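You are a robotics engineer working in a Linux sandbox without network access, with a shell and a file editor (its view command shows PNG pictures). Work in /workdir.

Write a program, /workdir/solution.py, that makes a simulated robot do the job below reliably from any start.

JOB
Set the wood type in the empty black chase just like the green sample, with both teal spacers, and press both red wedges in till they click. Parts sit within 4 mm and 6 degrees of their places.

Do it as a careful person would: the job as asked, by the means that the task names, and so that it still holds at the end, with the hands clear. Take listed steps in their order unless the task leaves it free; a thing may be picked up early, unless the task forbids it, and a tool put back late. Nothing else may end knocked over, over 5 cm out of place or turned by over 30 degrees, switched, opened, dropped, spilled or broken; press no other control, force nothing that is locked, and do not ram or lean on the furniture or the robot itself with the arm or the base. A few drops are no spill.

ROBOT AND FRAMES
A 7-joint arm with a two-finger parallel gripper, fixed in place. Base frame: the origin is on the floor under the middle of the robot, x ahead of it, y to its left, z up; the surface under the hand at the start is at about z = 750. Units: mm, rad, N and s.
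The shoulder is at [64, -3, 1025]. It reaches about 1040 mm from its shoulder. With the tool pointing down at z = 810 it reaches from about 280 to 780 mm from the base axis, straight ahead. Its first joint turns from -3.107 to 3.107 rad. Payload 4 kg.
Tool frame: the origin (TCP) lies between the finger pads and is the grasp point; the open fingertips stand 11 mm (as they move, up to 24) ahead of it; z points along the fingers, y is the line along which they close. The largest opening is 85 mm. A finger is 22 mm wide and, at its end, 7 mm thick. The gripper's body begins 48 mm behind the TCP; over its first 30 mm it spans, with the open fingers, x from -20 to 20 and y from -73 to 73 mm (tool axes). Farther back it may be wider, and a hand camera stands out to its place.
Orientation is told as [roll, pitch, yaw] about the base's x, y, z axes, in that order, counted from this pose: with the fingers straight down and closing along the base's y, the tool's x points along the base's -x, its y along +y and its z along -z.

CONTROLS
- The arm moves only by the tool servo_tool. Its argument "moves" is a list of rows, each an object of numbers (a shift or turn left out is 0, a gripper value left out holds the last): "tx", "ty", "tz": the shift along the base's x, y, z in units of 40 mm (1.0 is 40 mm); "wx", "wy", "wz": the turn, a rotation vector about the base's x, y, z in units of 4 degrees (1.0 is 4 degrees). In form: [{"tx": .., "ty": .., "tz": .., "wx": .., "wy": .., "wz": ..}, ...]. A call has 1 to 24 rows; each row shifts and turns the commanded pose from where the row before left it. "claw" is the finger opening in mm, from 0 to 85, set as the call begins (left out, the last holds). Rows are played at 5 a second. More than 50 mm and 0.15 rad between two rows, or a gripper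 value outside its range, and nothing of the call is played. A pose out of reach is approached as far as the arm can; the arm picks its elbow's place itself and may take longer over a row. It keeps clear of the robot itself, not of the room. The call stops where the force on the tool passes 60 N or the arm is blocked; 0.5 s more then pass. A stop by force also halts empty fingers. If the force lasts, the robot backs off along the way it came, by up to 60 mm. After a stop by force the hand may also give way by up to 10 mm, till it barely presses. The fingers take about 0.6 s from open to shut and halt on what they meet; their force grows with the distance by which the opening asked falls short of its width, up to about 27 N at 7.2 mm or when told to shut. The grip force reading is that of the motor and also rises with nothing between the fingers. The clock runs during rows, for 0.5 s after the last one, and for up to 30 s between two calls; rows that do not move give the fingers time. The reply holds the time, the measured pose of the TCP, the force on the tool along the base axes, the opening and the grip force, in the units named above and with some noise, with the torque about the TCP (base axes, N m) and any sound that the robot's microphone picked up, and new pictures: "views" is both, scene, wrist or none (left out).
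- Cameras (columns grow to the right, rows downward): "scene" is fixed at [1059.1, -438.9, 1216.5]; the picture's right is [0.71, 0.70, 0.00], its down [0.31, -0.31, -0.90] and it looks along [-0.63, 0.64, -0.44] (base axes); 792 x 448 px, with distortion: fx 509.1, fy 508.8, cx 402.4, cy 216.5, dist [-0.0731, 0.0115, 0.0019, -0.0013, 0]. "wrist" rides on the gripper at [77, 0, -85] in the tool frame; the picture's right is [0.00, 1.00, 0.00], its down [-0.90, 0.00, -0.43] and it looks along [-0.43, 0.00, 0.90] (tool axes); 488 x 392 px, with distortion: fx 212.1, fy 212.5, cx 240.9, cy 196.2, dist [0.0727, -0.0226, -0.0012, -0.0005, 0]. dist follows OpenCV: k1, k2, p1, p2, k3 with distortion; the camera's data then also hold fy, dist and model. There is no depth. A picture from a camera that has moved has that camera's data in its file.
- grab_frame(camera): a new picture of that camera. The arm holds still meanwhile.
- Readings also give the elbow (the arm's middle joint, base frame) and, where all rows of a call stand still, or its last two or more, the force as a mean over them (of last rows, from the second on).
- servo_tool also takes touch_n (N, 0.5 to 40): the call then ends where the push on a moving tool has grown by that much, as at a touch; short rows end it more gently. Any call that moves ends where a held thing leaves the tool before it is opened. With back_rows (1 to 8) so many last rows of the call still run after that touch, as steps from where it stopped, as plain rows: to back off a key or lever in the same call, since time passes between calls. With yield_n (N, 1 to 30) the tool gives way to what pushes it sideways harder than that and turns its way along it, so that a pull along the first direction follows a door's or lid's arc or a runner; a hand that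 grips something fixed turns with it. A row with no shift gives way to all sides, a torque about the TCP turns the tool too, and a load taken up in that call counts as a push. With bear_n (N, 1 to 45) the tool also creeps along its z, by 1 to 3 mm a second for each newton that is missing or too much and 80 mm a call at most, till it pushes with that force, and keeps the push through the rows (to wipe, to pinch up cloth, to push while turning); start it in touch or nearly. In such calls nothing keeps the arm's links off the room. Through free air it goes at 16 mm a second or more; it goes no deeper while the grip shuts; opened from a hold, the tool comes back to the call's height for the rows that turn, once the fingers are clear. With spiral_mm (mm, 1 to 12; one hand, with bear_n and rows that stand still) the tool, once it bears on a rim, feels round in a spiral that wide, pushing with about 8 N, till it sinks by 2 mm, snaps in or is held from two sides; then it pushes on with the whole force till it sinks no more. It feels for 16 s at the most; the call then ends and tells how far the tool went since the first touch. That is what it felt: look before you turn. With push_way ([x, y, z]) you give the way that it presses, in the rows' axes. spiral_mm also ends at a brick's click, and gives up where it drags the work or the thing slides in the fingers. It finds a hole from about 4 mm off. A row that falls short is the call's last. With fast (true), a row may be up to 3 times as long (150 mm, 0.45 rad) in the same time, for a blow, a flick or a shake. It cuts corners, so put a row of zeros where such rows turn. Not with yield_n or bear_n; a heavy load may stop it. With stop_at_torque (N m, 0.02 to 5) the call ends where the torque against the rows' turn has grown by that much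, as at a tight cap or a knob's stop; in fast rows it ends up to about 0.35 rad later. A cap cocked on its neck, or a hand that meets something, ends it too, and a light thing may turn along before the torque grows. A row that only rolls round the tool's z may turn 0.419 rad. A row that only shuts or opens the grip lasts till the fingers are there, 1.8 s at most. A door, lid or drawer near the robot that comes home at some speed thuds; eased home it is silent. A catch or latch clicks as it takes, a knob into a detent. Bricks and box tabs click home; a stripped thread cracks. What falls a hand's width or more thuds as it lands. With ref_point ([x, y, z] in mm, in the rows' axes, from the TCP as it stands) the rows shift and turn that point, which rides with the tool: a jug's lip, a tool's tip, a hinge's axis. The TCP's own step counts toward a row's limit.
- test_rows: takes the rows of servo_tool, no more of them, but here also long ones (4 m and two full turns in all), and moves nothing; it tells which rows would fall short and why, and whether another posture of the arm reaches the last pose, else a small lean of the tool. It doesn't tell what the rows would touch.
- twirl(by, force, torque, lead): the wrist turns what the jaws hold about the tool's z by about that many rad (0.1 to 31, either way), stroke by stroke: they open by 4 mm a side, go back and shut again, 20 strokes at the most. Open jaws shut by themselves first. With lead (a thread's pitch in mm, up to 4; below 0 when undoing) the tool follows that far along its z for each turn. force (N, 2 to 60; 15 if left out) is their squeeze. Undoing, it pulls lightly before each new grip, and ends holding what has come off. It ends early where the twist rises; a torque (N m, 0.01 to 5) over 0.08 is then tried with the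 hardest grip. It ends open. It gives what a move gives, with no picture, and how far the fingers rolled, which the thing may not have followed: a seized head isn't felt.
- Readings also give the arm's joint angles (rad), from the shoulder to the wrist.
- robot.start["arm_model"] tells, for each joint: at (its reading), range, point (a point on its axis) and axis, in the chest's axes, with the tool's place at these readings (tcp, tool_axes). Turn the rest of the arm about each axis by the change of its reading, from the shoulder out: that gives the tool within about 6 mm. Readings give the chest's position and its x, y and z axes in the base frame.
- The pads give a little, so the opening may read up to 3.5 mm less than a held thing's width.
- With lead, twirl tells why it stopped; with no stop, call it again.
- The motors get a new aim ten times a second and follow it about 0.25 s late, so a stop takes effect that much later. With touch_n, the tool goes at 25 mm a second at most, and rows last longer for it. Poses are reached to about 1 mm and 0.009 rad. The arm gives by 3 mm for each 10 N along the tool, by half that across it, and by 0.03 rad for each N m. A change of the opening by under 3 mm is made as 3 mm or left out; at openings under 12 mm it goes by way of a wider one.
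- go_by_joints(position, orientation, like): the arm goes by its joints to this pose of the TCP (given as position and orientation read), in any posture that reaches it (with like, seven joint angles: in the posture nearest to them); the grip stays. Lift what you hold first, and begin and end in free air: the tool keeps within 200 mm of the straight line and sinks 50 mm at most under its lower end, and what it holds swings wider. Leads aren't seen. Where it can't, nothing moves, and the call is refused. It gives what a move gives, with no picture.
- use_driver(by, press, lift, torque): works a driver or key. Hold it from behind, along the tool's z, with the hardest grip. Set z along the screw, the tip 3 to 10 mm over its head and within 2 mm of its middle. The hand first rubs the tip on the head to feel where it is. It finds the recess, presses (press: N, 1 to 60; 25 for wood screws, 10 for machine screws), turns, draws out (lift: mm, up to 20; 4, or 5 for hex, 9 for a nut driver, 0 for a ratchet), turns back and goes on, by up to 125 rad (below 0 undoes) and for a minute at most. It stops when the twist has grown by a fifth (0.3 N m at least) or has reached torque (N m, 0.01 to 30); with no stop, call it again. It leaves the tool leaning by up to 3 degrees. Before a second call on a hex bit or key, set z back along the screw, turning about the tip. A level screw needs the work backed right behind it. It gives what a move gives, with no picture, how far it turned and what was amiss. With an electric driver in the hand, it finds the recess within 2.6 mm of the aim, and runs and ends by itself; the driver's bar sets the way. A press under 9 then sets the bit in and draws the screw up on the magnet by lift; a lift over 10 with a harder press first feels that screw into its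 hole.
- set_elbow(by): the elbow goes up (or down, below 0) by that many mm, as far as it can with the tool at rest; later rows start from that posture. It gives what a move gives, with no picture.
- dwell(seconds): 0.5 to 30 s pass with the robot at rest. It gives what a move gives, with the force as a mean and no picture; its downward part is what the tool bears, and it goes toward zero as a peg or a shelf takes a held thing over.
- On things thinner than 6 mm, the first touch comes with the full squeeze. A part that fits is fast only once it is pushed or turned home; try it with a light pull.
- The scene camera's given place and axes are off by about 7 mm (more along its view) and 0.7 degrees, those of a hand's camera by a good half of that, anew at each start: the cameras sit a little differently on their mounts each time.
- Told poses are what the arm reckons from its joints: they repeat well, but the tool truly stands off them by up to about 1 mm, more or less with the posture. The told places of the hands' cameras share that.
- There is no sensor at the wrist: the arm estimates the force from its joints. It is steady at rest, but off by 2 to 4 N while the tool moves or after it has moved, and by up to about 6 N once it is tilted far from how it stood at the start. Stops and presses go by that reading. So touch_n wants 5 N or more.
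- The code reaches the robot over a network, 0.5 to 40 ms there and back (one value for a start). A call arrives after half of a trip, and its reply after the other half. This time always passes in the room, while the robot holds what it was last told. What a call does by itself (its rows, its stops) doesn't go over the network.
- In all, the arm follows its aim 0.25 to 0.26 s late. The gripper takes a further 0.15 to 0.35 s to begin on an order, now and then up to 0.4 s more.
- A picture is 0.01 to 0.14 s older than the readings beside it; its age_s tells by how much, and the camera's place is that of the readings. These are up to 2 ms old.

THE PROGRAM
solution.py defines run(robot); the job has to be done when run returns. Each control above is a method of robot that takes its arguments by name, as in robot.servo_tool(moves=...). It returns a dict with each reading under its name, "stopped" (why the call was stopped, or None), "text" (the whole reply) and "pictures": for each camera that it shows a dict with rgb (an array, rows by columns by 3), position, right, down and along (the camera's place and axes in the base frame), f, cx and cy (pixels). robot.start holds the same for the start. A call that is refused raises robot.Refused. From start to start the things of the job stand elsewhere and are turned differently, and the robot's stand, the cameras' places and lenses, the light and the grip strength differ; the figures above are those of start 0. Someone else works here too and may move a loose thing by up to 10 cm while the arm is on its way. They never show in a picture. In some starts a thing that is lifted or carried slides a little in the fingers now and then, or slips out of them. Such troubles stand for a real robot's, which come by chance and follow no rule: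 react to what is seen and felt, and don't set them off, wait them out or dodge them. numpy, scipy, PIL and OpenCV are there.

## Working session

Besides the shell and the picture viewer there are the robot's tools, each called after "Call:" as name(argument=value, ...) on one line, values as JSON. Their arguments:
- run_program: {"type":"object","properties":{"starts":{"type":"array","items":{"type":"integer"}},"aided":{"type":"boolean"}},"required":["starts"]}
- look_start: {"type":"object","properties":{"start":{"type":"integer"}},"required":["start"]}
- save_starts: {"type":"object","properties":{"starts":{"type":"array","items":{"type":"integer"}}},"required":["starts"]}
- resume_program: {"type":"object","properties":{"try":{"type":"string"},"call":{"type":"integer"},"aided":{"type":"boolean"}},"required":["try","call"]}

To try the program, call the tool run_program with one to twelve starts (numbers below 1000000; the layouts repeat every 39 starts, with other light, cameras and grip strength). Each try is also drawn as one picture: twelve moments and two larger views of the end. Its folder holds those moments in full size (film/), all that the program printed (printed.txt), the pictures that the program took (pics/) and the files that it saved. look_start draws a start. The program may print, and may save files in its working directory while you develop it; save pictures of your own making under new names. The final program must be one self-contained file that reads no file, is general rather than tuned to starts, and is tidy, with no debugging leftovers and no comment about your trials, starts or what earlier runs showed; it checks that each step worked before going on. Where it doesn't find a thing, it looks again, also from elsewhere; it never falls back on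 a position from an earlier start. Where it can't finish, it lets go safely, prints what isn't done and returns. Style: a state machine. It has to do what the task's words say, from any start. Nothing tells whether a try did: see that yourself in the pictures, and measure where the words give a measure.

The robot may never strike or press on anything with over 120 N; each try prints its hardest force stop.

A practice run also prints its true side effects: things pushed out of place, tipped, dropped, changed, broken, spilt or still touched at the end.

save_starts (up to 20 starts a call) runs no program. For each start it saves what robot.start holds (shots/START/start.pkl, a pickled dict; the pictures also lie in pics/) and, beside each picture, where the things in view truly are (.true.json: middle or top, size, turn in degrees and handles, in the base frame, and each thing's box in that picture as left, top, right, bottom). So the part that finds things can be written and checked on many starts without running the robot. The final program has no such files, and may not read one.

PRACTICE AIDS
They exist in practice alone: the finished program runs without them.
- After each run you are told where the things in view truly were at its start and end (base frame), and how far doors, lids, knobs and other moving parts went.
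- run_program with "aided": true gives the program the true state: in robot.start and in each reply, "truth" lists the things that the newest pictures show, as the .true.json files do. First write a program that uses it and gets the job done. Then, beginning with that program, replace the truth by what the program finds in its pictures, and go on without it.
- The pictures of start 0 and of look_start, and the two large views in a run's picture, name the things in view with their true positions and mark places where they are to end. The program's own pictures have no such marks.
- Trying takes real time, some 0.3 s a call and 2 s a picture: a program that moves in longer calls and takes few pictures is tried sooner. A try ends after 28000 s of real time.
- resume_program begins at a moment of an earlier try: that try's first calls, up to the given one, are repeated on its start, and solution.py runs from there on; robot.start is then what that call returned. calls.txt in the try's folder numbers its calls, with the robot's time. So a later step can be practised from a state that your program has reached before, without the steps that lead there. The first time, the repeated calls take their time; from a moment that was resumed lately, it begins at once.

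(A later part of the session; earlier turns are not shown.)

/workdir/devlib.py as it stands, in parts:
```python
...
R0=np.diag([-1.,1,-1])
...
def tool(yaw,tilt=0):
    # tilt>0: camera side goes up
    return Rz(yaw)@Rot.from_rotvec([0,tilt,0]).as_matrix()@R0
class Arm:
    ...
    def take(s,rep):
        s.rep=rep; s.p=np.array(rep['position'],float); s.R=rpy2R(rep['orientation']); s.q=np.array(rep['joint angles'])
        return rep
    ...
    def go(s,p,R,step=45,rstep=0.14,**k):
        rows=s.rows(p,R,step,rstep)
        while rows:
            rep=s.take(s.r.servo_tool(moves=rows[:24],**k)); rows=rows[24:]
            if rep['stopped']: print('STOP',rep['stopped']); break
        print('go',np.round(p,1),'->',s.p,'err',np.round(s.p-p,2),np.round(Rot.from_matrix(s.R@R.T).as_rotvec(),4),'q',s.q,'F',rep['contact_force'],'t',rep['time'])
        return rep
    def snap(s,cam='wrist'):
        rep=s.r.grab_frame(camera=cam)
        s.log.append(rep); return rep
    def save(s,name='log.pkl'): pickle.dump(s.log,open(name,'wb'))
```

```bash
cd /workdir; python3 - <<'E'
import pickle,cv2,numpy as np
L=pickle.load(open('runs/005_start0/log.pkl','rb'))
P=[list(l['pictures'].values())[0]['rgb'][...,::-1] for l in L]
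ims=[cv2.resize(P[i][200:300,185:285],None,fx=8,fy=8,interpolation=cv2.INTER_CUBIC) for i in (1,4,7,10)]
cv2.imwrite('tmp/a.png',np.vstack([np.hstack(ims[:2]),np.hstack(ims[2:])]))
E
grep -n "go \[\|STOP" runs/005_start0/printed.txt | head -20 | cut -c1-200
```

```text
1:go [496.  134.8 867. ] -> [496.2 134.7 867.1] err [ 0.16 -0.05  0.06] [ 0.0002 -0.0036  0.0001] q [ 0.414  0.548  0.171  1.749 -0.117  0.852  2.41 ] F [0.2, 1.4, -0.2] t 2.7
2:go [436.8 170.4 772.6] -> [437.2 169.6 772.8] err [ 0.43 -0.76  0.21] [ 0.001   0.0017 -0.0019] q [1.332 0.834 0.742 2.213 0.087 0.119 1.698] F [-0.6, -0.5, 1.3] t 5.0
3:go [496.  134.8 867. ] -> [495.  135.9 867.4] err [-1.04  1.15  0.36] [-0.0017  0.001   0.0031] q [ 0.396  0.548  0.141  1.745 -0.096  0.855  2.391] F [0.5, 0.8, 0.7] t 6.5
4:go [441.7 116.9 837.6] -> [442.5 116.  836.7] err [ 0.81 -0.87 -0.93] [0.001  0.0017 0.0028] q [ 0.67   0.545  0.534  1.977 -0.41   0.726  1.145] F [-0.3, 0.2, 0.6] t 9.4
5:go [480.4 181.2 772.6] -> [481.1 180.7 772.8] err [ 0.74 -0.53  0.21] [-0.0013 -0.0022 -0.0016] q [ 0.867  1.093  0.625  1.279 -0.243  1.361  0.726] F [-0.1, 1.3, 0.6] t 10.8
6:go [441.7 116.9 837.6] -> [440.6 117.7 837.2] err [-1.09  0.83 -0.43] [ 0.     -0.0058  0.0028] q [ 0.688  0.539  0.545  1.988 -0.415  0.719  1.145] F [-1.5, 0.4, -0.1] t 12.2
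7:go [426.9 176.3 837.6] -> [428.  175.9 837.4] err [ 1.13 -0.41 -0.23] [ 0.0007 -0.0027 -0.0035] q [ 1.089  0.684  0.97   1.963 -0.737  0.892 -0.272] F [-1.7, 0.2, 0.1] t 15.1
8:go [507.4 127.9 779.1] -> [506.6 129.4 781.6] err [-0.84  1.5   2.51] [0.0102 0.0056 0.0088] q [ 0.414  1.086  0.691  1.314 -0.805  1.555 -0.101] F [-3.3, 2.0, 6.0] t 16.6
9:go [440.5 168.1 916. ] -> [441.3 166.7 913.8] err [ 0.85 -1.45 -2.24] [ 0.0022 -0.006  -0.0135] q [ 1.122  0.567  1.065  1.845 -0.569  1.066 -0.389] F [-1.2, 1.0, 1.6] t 18.1
10:go [226.2 554.1 925. ] -> [226.1 554.4 925.1] err [-0.12  0.25  0.06] [0.0032 0.0024 0.0037] q [ 1.82   1.285  1.826  1.204 -1.388  1.906 -3.06 ] F [-1.3, 0.4, 1.6] t 22.4
11:go [167.5 511.5 797.7] -> [168.1 510.9 798.4] err [ 0.57 -0.6   0.7 ] [0.0025 0.003  0.0011] q [ 2.271  1.56   1.817  1.871 -1.571  1.464 -2.908] F [0.2, 0.6, 0.1] t 23.9
12:go [226.2 554.1 925. ] -> [226.5 554.6 925.1] err [0.28 0.45 0.06] [-0.0011 -0.007  -0.0003] q [ 1.808  1.34   1.927  1.199 -1.468  1.976 -3.061] F [-1.9, 0.6, 0.3] t 25.6
13:go [220.1 515.8 925. ] -> [225.8 553.3 925.2] err [ 5.65 37.52  0.16] [-0.006  -0.0024  1.5625] q [ 1.792  1.388  2.016  1.204 -1.546  2.044 -3.063] F [-2.2, 1.3, 0.4] t 26.4
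14:go [181.8 521.9 925. ] -> [226.4 551.7 925.3] err [44.62 29.85  0.26] [-1.0000e-02  5.0000e-04  3.1312e+00] q [ 1.794  1.388  2.016  1.211 -1.543  2.044 -3.056] F [-2.3, 0.8, 0.9] t 27.3
15:go [259.6 578.4 815.6] -> [226.1 551.1 924.3] err [-33.46 -27.26 108.69] [0.2516 0.1738 3.1097] q [ 1.796  1.388  2.012  1.223 -1.545  2.042 -3.058] F [-1.6, 0.3, 0.9] t 28.8
```

View /workdir/tmp/a.png

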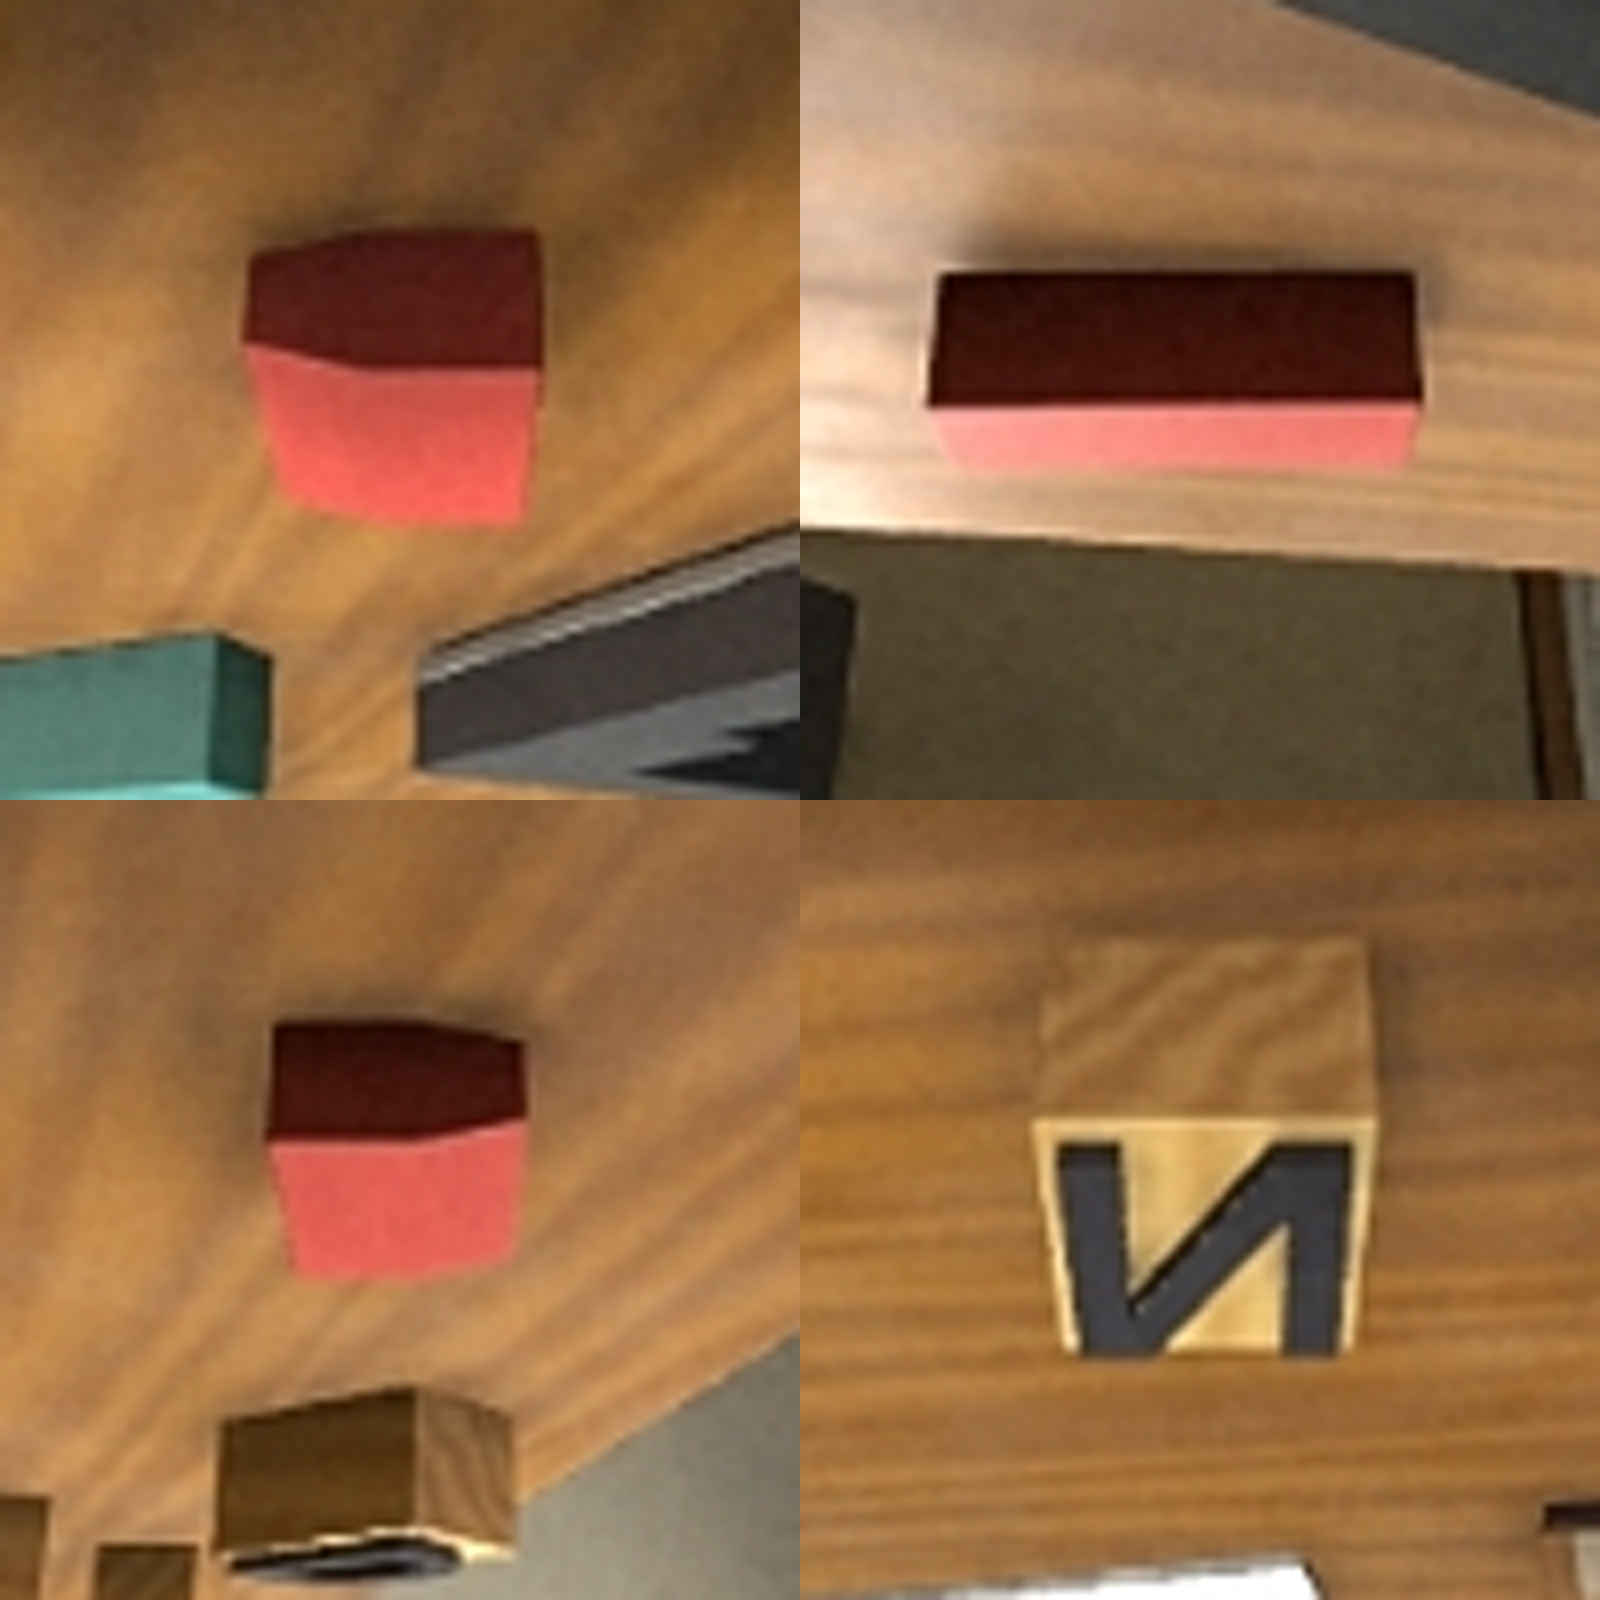

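```bash
cd /workdir; cat > tmp/lay.py <<'E'
import json,pickle,numpy as np,cv2
def things(s):
    T={}
    for c in ('scene','wrist'):
        for t in json.load(open(f'/workdir/shots/{s}/pics/000_{c}.true.json'))['things']:
            T[(t['name'],tuple(t['centre']))]=t
    return list(T.values())
def box(t):
    sx,sy,sz=t['size']
    if t['tilt']==90: sy=sz
    a=np.radians(t['yaw']);R=np.array([[np.cos(a),-np.sin(a)],[np.sin(a),np.cos(a)]])
    return np.array([[1,1],[-1,1],[-1,-1],[1,-1]])*[sx/2,sy/2]@R.T+t['centre'][:2]
if __name__=='__main__':
    ims=[]
    M=np.array([[1,-1],[1,1]])/2**.5
    for s in range(39):
        im=np.full((240,480,3),255,np.uint8)
        f=lambda p:((p@M.T*[1,-1]+[500,850])*0.35).astype(np.int32)
        for r in (733,): 
            cv2.circle(im,tuple(map(int,f(np.array([0,0.])))),int((r+62)*.35),(200,200,200),1)
        for t in things(s):
            n=t['name']; c=(0,0,255) if 'wedge' in n else (160,160,0) if 'spacing' in n else (0,140,220) if 'letter' in n else (0,0,0) if 'black' in n else (0,150,0) if 'sample' in n else (255,0,255) if t['foot_top_z'][1]>775 else (190,190,190)
            cv2.polylines(im,[f(box(t))],True,c,1,cv2.LINE_AA)
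            if 'black' in n:
                b=f(box(t)); cv2.line(im,tuple(map(int,b[2])),tuple(map(int,b[3])),(0,0,255),2)
        cv2.putText(im,str(s),(5,20),0,0.7,(0,0,0),2); cv2.rectangle(im,(0,0),(479,239),(0,0,0),1)
        ims.append(im)
    ims.append(ims[0]*0)
    cv2.imwrite('/workdir/tmp/a.png',np.vstack([np.hstack(ims[i:i+4]) for i in range(0,40,4)]))
    names={}
    for s in range(39):
        for t in things(s): names.setdefault(t['name'],[]).append(list(np.array(t['centre'][:2])@M.T)+[t['foot_top_z'][1]])
    for n,v in names.items(): v=np.array(v);print(n,len(v),v.min(0).round(),v.max(0).round())
E
python3 tmp/lay.py; fc-list | head; find / -name "*.ttf" 2>/dev/null | head
```

```text
black chase 39 [-70. 470. 767.] [375. 716. 767.]
letter d block 39 [-456.  384.  773.] [185. 750. 777.]
letter g block 39 [-325.  393.  773.] [250. 713. 777.]
letter s block 39 [-233.  344.  773.] [359. 742. 776.]
letter a block 39 [-263.  396.  773.] [296. 756. 778.]
letter n block 39 [-307.  396.  773.] [332. 725. 779.]
letter e block 39 [-227.  412.  773.] [313. 722. 777.]
letter r block 39 [-243.  345.  773.] [377. 714. 777.]
spacing block 39 [ 35. 363. 770.] [623. 720. 770.]
spacing stick 39 [181. 351. 770.] [675. 697. 770.]
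red wedge 78 [139. 368. 762.] [611. 752. 762.]
wooden paste brush 10 [-160.  650.  763.] [199. 768. 763.]
bone folder 9 [-151.  660.  759.] [ -1. 760. 759.]
paste dish 3 [  9. 730. 770.] [110. 830. 770.]
rubber stamp 10 [-345.  605.  828.] [-196.  805.  828.]
blue glued book block 12 [-410.  453.  798.] [-260.  653.  798.]
rust glued book block 11 [-410.  450.  774.] [-260.  650.  774.]
index card 2 [-400.  585.  750.] [-301.  685.  750.]
red flat brush 4 [ 60. 715. 763.] [367. 785. 763.]
green sample chase 4 [665. 512. 803.] [715. 612. 803.]
cream cover board 1 [ 63. 852. 755.] [ 63. 852. 755.]
green paint dish 1 [199. 850. 770.] [199. 850. 770.]
```

View /workdir/tmp/a.png

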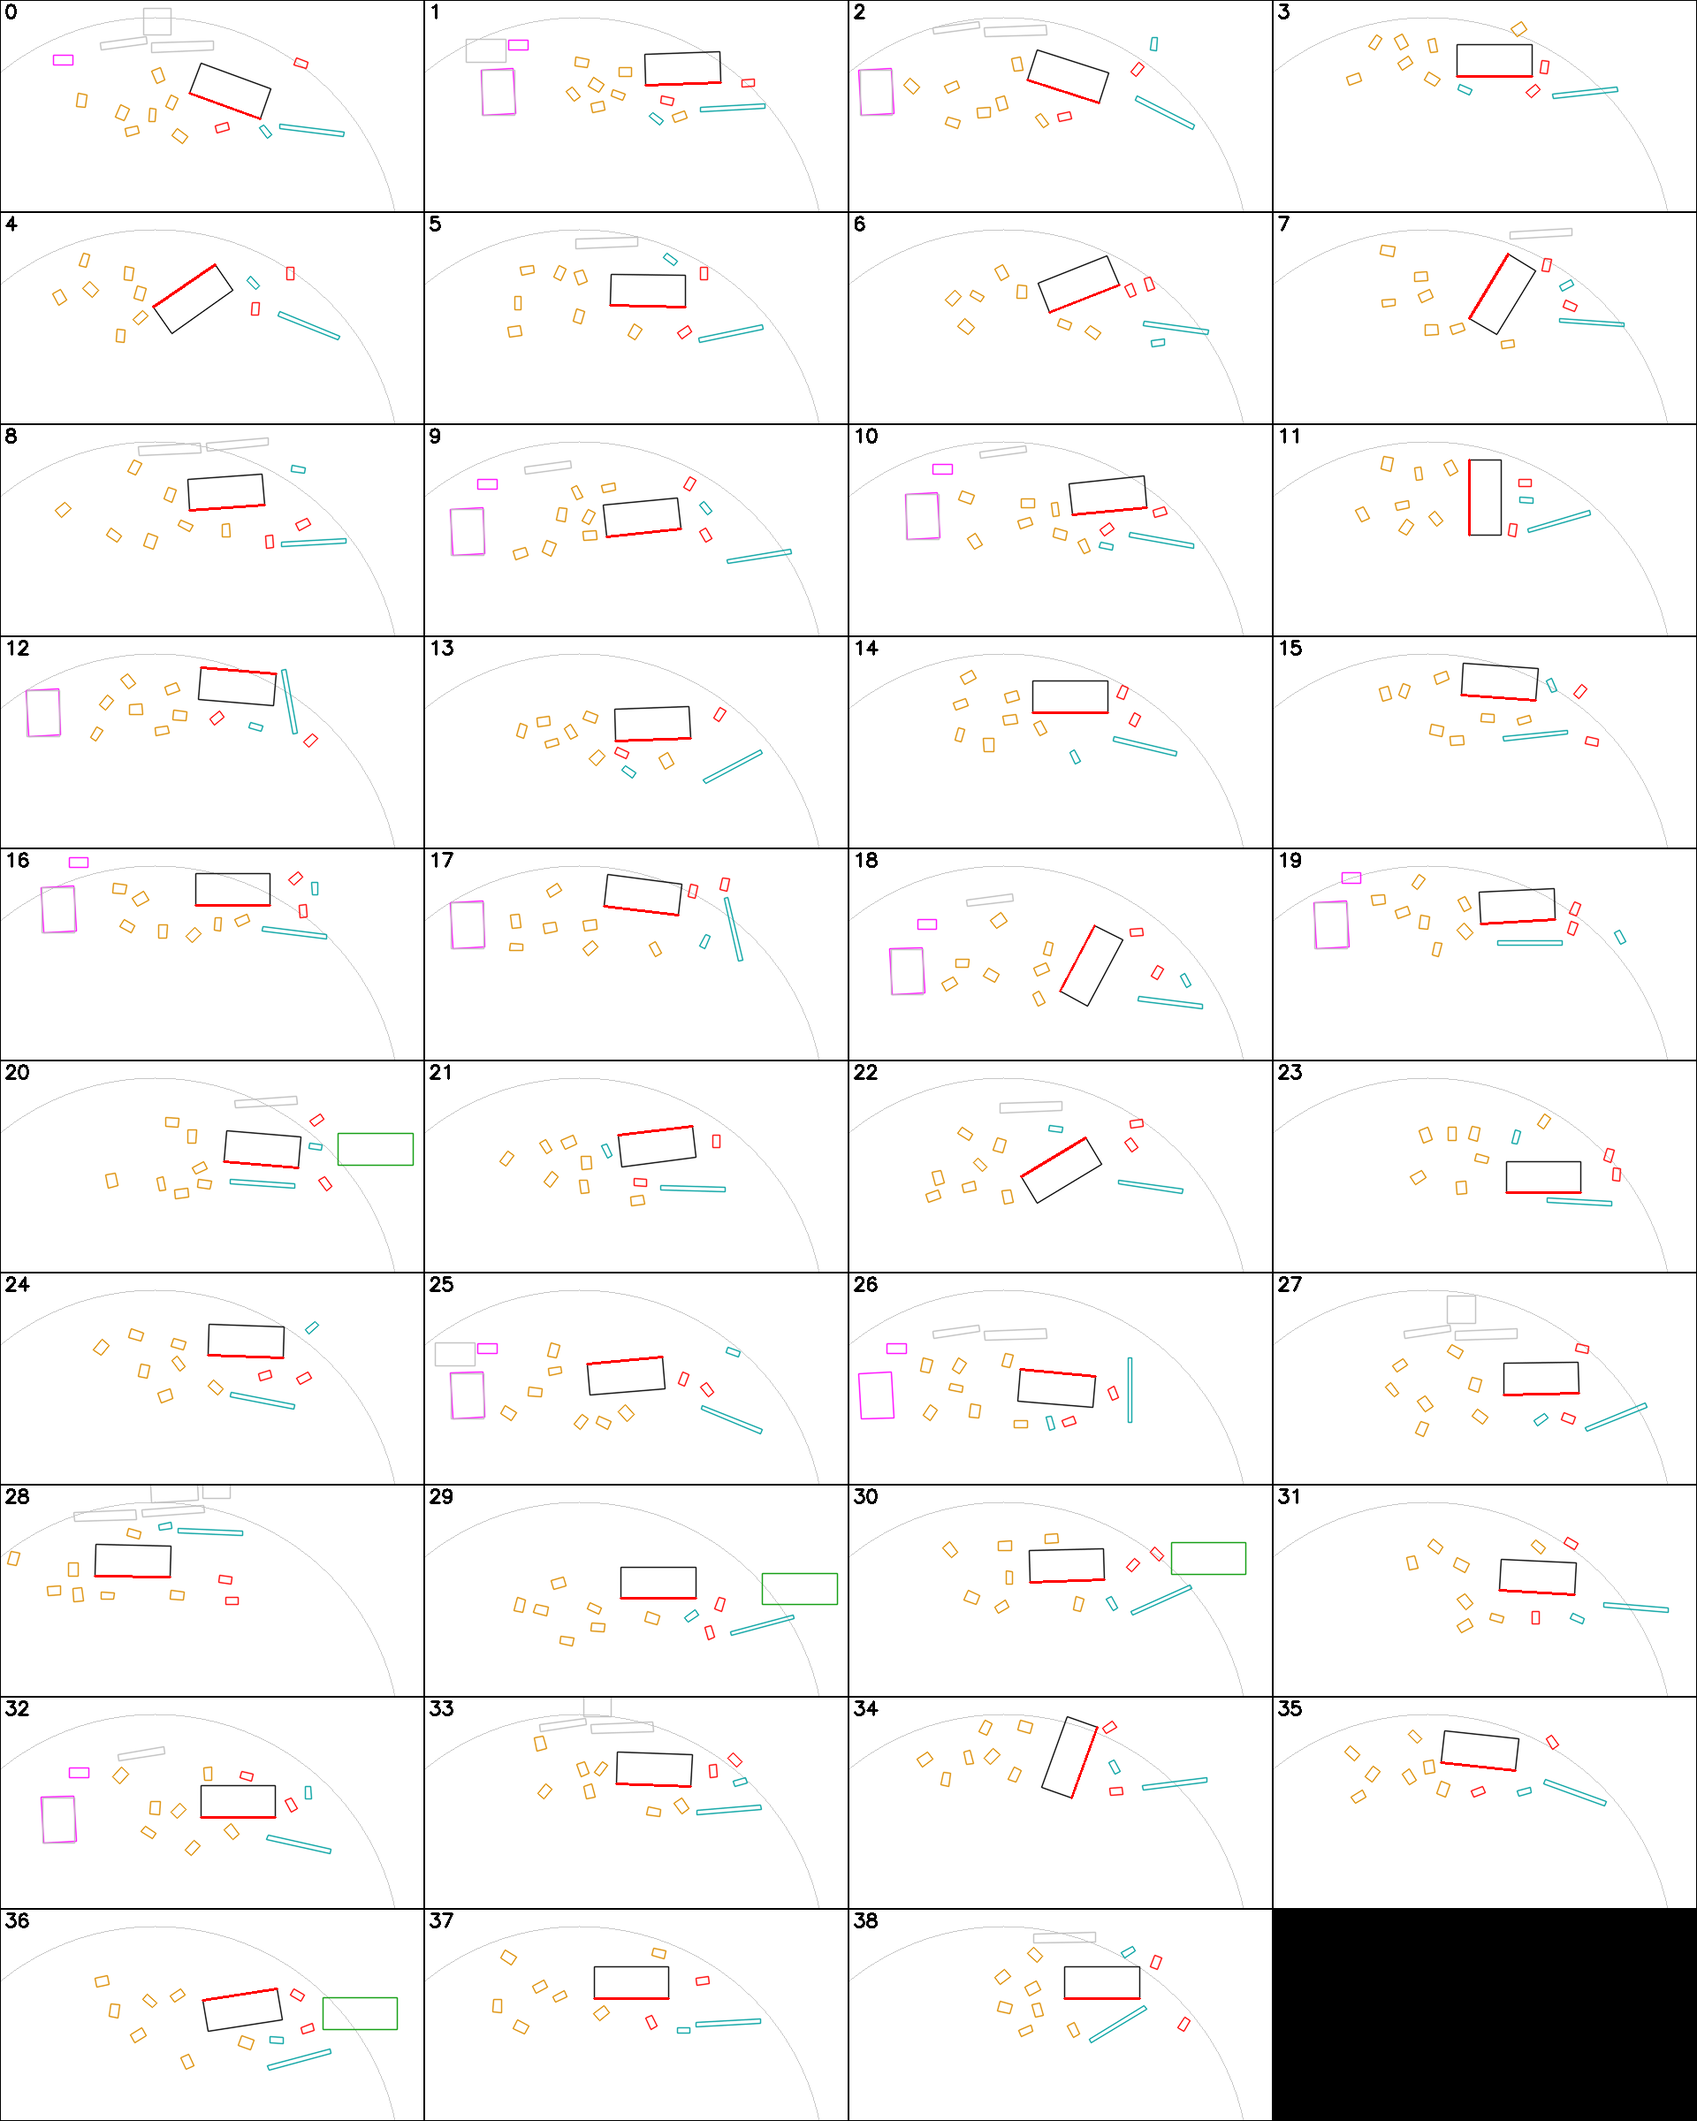

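```bash
cd /workdir; cat >> devlib.py <<'E'

class Kin:
    def __init__(s,start):
        m=start['arm_model']; s.at=np.array(m['at']); s.lim=np.array(m['range'])
        A=np.array(start['chest axes']).T; c=np.array(start['chest position'])
        s.pt=np.array(m['point'])@A.T+c; ax=np.array(m['axis'])@A.T; s.ax=ax/np.linalg.norm(ax,axis=1)[:,None]
        s.tcp=A@m['tcp']+c; s.R=A@np.array(m['tool_axes']).T
    def fk(s,q):
        R=np.eye(3);t=np.zeros(3);P=[];W=[]
        Rs=Rot.from_rotvec(s.ax*(q-s.at)[:,None]).as_matrix()
        for i in range(7):
            P.append(R@s.pt[i]+t);W.append(R@s.ax[i])
            t=t+R@(s.pt[i]-Rs[i]@s.pt[i]);R=R@Rs[i]
        return R@s.tcp+t,R@s.R,np.array(P),np.array(W)
    def ik(s,p,R,q):
        q=np.array(q,float);k=[0,1,3,4,5,6]
        for i in range(100):
            a,B,P,W=s.fk(q)
            e=np.r_[(p-a)/300,Rot.from_matrix(R@B.T).as_rotvec()]
            J=np.vstack([np.cross(W,a-P).T/300,W.T])[:,k]
            d=J.T@np.linalg.solve(J@J.T+1e-3*np.eye(6),e)
            q[k]+=d/max(1,np.abs(d).max()/0.3)
            if np.linalg.norm(e)<1e-4:break
        return q
def R2rpy(R): return Rot.from_matrix(R@R0.T).as_euler('xyz').tolist()
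E
cat > solution.py <<'E'
import sys,os
sys.path.insert(0,'/workdir')
from devlib import *
def run(robot):
    a=Arm(robot); K=Kin(robot.start)
    def show(tag,r):
        a.take(r); print(tag,r['time'],r['position'],r['orientation'],'q',r['joint angles'],'F',r['contact_force'],'gap',r['finger_gap'],r['grasp_force'],r['stopped'],'fk',np.round(K.fk(a.q)[0]-a.p,1))
    p=np.array([440,260,900.]);R=tool(-2.6)
    q=K.ik(p,R,[.6,.5,0,1.6,0,1,0]); print(q)
    r=robot.go_by_joints(position=p.tolist(),orientation=R2rpy(R),like=q.tolist()); show('gbj',r); print(r['text'])
    Z=dict(tx=0)
    for i in range(3): show('zero',robot.servo_tool(moves=[Z]))
    show('dwell',robot.dwell(seconds=2))
    for i in range(4): show('x.3',robot.servo_tool(moves=[dict(tx=.3/40)]))
    for i in range(4): show('x-.3',robot.servo_tool(moves=[dict(tx=-.3/40)]))
    show('x+80',robot.servo_tool(moves=[dict(tx=1)]*2))
    for i in range(2): show('zero',robot.servo_tool(moves=[Z]))
    show('x-80',robot.servo_tool(moves=[dict(tx=-1)]*2+[Z]*2))
    for i in range(2): show('zero',robot.servo_tool(moves=[Z]))
    show('yaw',robot.servo_tool(moves=[dict(wz=2)]*12+[Z]*2))
    for i in range(2): show('zero',robot.servo_tool(moves=[Z]*5))
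    show('yaw',robot.servo_tool(moves=[dict(wz=-2)]*12+[Z]*2))
    print(robot.test_rows(moves=[dict(tx=10)]))
    for g in (85,60,45,20,0):
        a.go([440,260,790],R,claw=g)
        show('z',robot.servo_tool(moves=[Z]*3))
        r=robot.servo_tool(moves=[dict(tz=-2/40)]*20,touch_n=6); show('touch %d'%g,r)
        r=robot.servo_tool(moves=[Z]*3); show('rest',r)
        if g==0: print(r['text'])
        for k in range(4): show('up',robot.servo_tool(moves=[dict(tz=.7/40),Z,Z]))
        a.snap()
    a.go([440,260,850],R,claw=60)
    R=tool(np.radians(7-180))
    a.go([348,232,850],R)
    a.snap()
    a.go([348,232,783],R,step=20)
    a.snap()
    r=robot.servo_tool(moves=[Z],claw=0); show('grip',r); print(r['text'])
    a.snap()
    a.go([348,232,820],R)
    a.snap(); a.snap('scene')
    a.save()
E
```

```text
(no output)
```

Call:
run_program(starts=[0], aided=true)

```text
start 0: the program ran to its end; ended at 95 s after 79 calls; force stops 0; side effects: ty d is still touched; picture: runs/006_start0/film.png
truly, at the start (base frame, mm): black chase middle [566.0, 219.0, 758.0], turned -65.0 degrees; letter d block middle [348.0, 232.0, 762.0], turned 7.0 degrees; letter g block middle [437.0, 419.0, 762.0], turned -22.0 degrees; letter s block middle [250.0, 353.0, 762.0], turned -121.0 degrees; letter a block middle [269.0, 417.0, 762.0], turned 111.0 degrees; letter n block middle [204.0, 538.0, 762.0], turned 126.0 degrees; letter e block middle [333.0, 343.0, 762.0], turned -50.0 degrees; letter r block middle [406.0, 327.0, 762.0], turned 109.0 degrees; spacing block middle [554.0, 47.0, 760.0], turned 173.0 degrees; spacing stick middle [663.0, -56.0, 760.0], turned -52.0 degrees; red wedge middle [464.0, 154.0, 756.0], turned 149.0 degrees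; red wedge middle [791.0, 121.0, 756.0], turned 115.0 degrees; wooden paste brush middle [558.0, 431.0, 758.0], turned -43.0 degrees; bone folder middle [431.0, 573.0, 756.0], turned -37.0 degrees; paste dish middle [558.0, 545.0, 762.0], turned -45.0 degrees; rubber stamp middle [254.0, 672.0, 789.0], turned -45.0 degrees
truly, at the end (base frame, mm): black chase middle [566.0, 219.0, 758.0], turned -65.0 degrees; letter d block middle [349.0, 231.0, 799.0], turned 7.0 degrees; letter g block middle [437.0, 419.0, 762.0], turned -22.0 degrees; letter s block middle [250.0, 353.0, 762.0], turned -121.0 degrees; letter a block middle [269.0, 417.0, 762.0], turned 111.0 degrees; letter n block middle [204.0, 538.0, 762.0], turned 126.0 degrees; letter e block middle [333.0, 343.0, 762.0], turned -50.0 degrees; letter r block middle [406.0, 327.0, 762.0], turned 109.0 degrees; spacing block middle [554.0, 47.0, 760.0], turned 173.0 degrees; spacing stick middle [663.0, -56.0, 760.0], turned -52.0 degrees; red wedge middle [464.0, 154.0, 756.0], turned 149.0 degrees; red wedge middle [791.0, 121.0, 756.0], turned 115.0 degrees; wooden paste brush middle [558.0, 431.0, 758.0], turned -43.0 degrees; bone folder middle [431.0, 573.0, 756.0], turned -37.0 degrees; paste dish middle [558.0, 545.0, 762.0], turned -45.0 degrees; red flat brush middle [724.0, 286.0, 758.0], turned -41.0 degrees
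, 0.723, -0.024, 1.808, 0.024, 0.607, -0.082] F [-1.4, 0.3, 2.0] gap 0.0 20.3 None fk [-0.5  0.1 -0.5]
time: 83.8
position: [439.4, 260.0, 774.1]
orientation: [-0.001, 0.005, -2.604]
contact_force: [-1.4, 0.3, 2.0]
mean force: [-1.58, 0.17, 2.1]
torque: [-0.14, -0.11, 0.29]
finger_gap: 0.0
grasp_force: 20.3
joint angles: [0.581, 0.723, -0.024, 1.808, 0.024, 0.607, -0.082]
elbow: [295.2, 147.9, 1340.8]
joints allow a turn about the tool's z of: [4.014, -4.014]
chest position: [0.1, -0.1, 1024.9]
chest axes: [[1.0, 0.0, 0.0], [0.0, 1.0, 0.0], [0.0, 0.0, 1.0]]
up 84.9 [439.3, 260.0, 775.1] [-0.001, 0.005, -2.604] q [0.581, 0.719, -0.024, 1.806, 0.024, 0.609, -0.082] F [-1.8, 0.7, 1.2] gap 0.0 20.4 None fk [0.9 0.9 0.7]
up 86.1 [439.3, 260.0, 775.0] [-0.001, 0.005, -2.604] q [0.581, 0.719, -0.024, 1.808, 0.024, 0.609, -0.082] F [-1.9, 0.6, 1.2] gap 0.0 20.1 None fk [-0.1  0.3  0.4]
up 87.2 [439.4, 260.3, 776.1] [-0.001, 0.005, -2.604] q [0.581, 0.717, -0.024, 1.806, 0.024, 0.613, -0.082] F [-1.2, 0.9, 0.8] gap 0.0 20.0 None fk [0.2 0.2 0.6]
up 88.3 [439.2, 260.3, 777.1] [-0.001, 0.005, -2.604] q [0.581, 0.716, -0.024, 1.806, 0.024, 0.614, -0.082] F [-1.3, 0.8, 0.2] gap 0.0 20.0 None fk [0.3 0.1 0.1]
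go [440 260 850] -> [440.4 259.8 849.5] err [ 0.4 -0.2 -0.5] [-0.001   0.0017  0.005 ] q [ 0.574  0.588 -0.033  1.742  0.026  0.813 -0.073] F [-0.5, 0.6, 1.4] t 89.4
go [348 232 850] -> [348.  231.4 850.3] err [ 0.  -0.6  0.3] [ 0.0052 -0.0014 -0.0016] q [ 0.726  0.426  0.073  2.053 -0.054  0.66  -0.497] F [-0.6, 1.0, 0.0] t 90.8
go [348 232 783] -> [347.8 232.  782.6] err [-0.2  0.  -0.4] [-0.0006  0.005  -0.0016] q [ 0.712  0.588  0.054  2.103 -0.073  0.457 -0.48 ] F [-1.4, 0.6, 0.0] t 92.1
grip 93.8 [347.8, 232.1, 782.8] [0.0, -0.004, -3.021] q [0.712, 0.586, 0.054, 2.103, -0.073, 0.456, -0.48] F [-1.4, 0.4, 0.1] gap 41.9 26.5 None fk [0.4 0.1 0.3]
time: 93.8
position: [347.8, 232.1, 782.8]
orientation: [0.0, -0.004, -3.021]
contact_force: [-1.4, 0.4, 0.1]
mean force: [-1.42, 0.51, 0.06]
torque: [-0.06, -0.25, 0.07]
finger_gap: 41.9
grasp_force: 26.5
joint angles: [0.712, 0.586, 0.054, 2.103, -0.073, 0.456, -0.48]
elbow: [239.8, 148.2, 1375.0]
joints allow a turn about the tool's z of: [3.665, -4.712]
chest position: [0.1, -0.1, 1024.9]
chest axes: [[1.0, 0.0, 0.0], [0.0, 1.0, 0.0], [0.0, 0.0, 1.0]]
go [348 232 820] -> [348.  231.8 820.5] err [ 0.  -0.2  0.5] [-0.0067 -0.0028 -0.0006] q [ 0.735  0.496  0.075  2.077 -0.054  0.572 -0.501] F [0.1, 1.0, 0.1] t 94.5
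```

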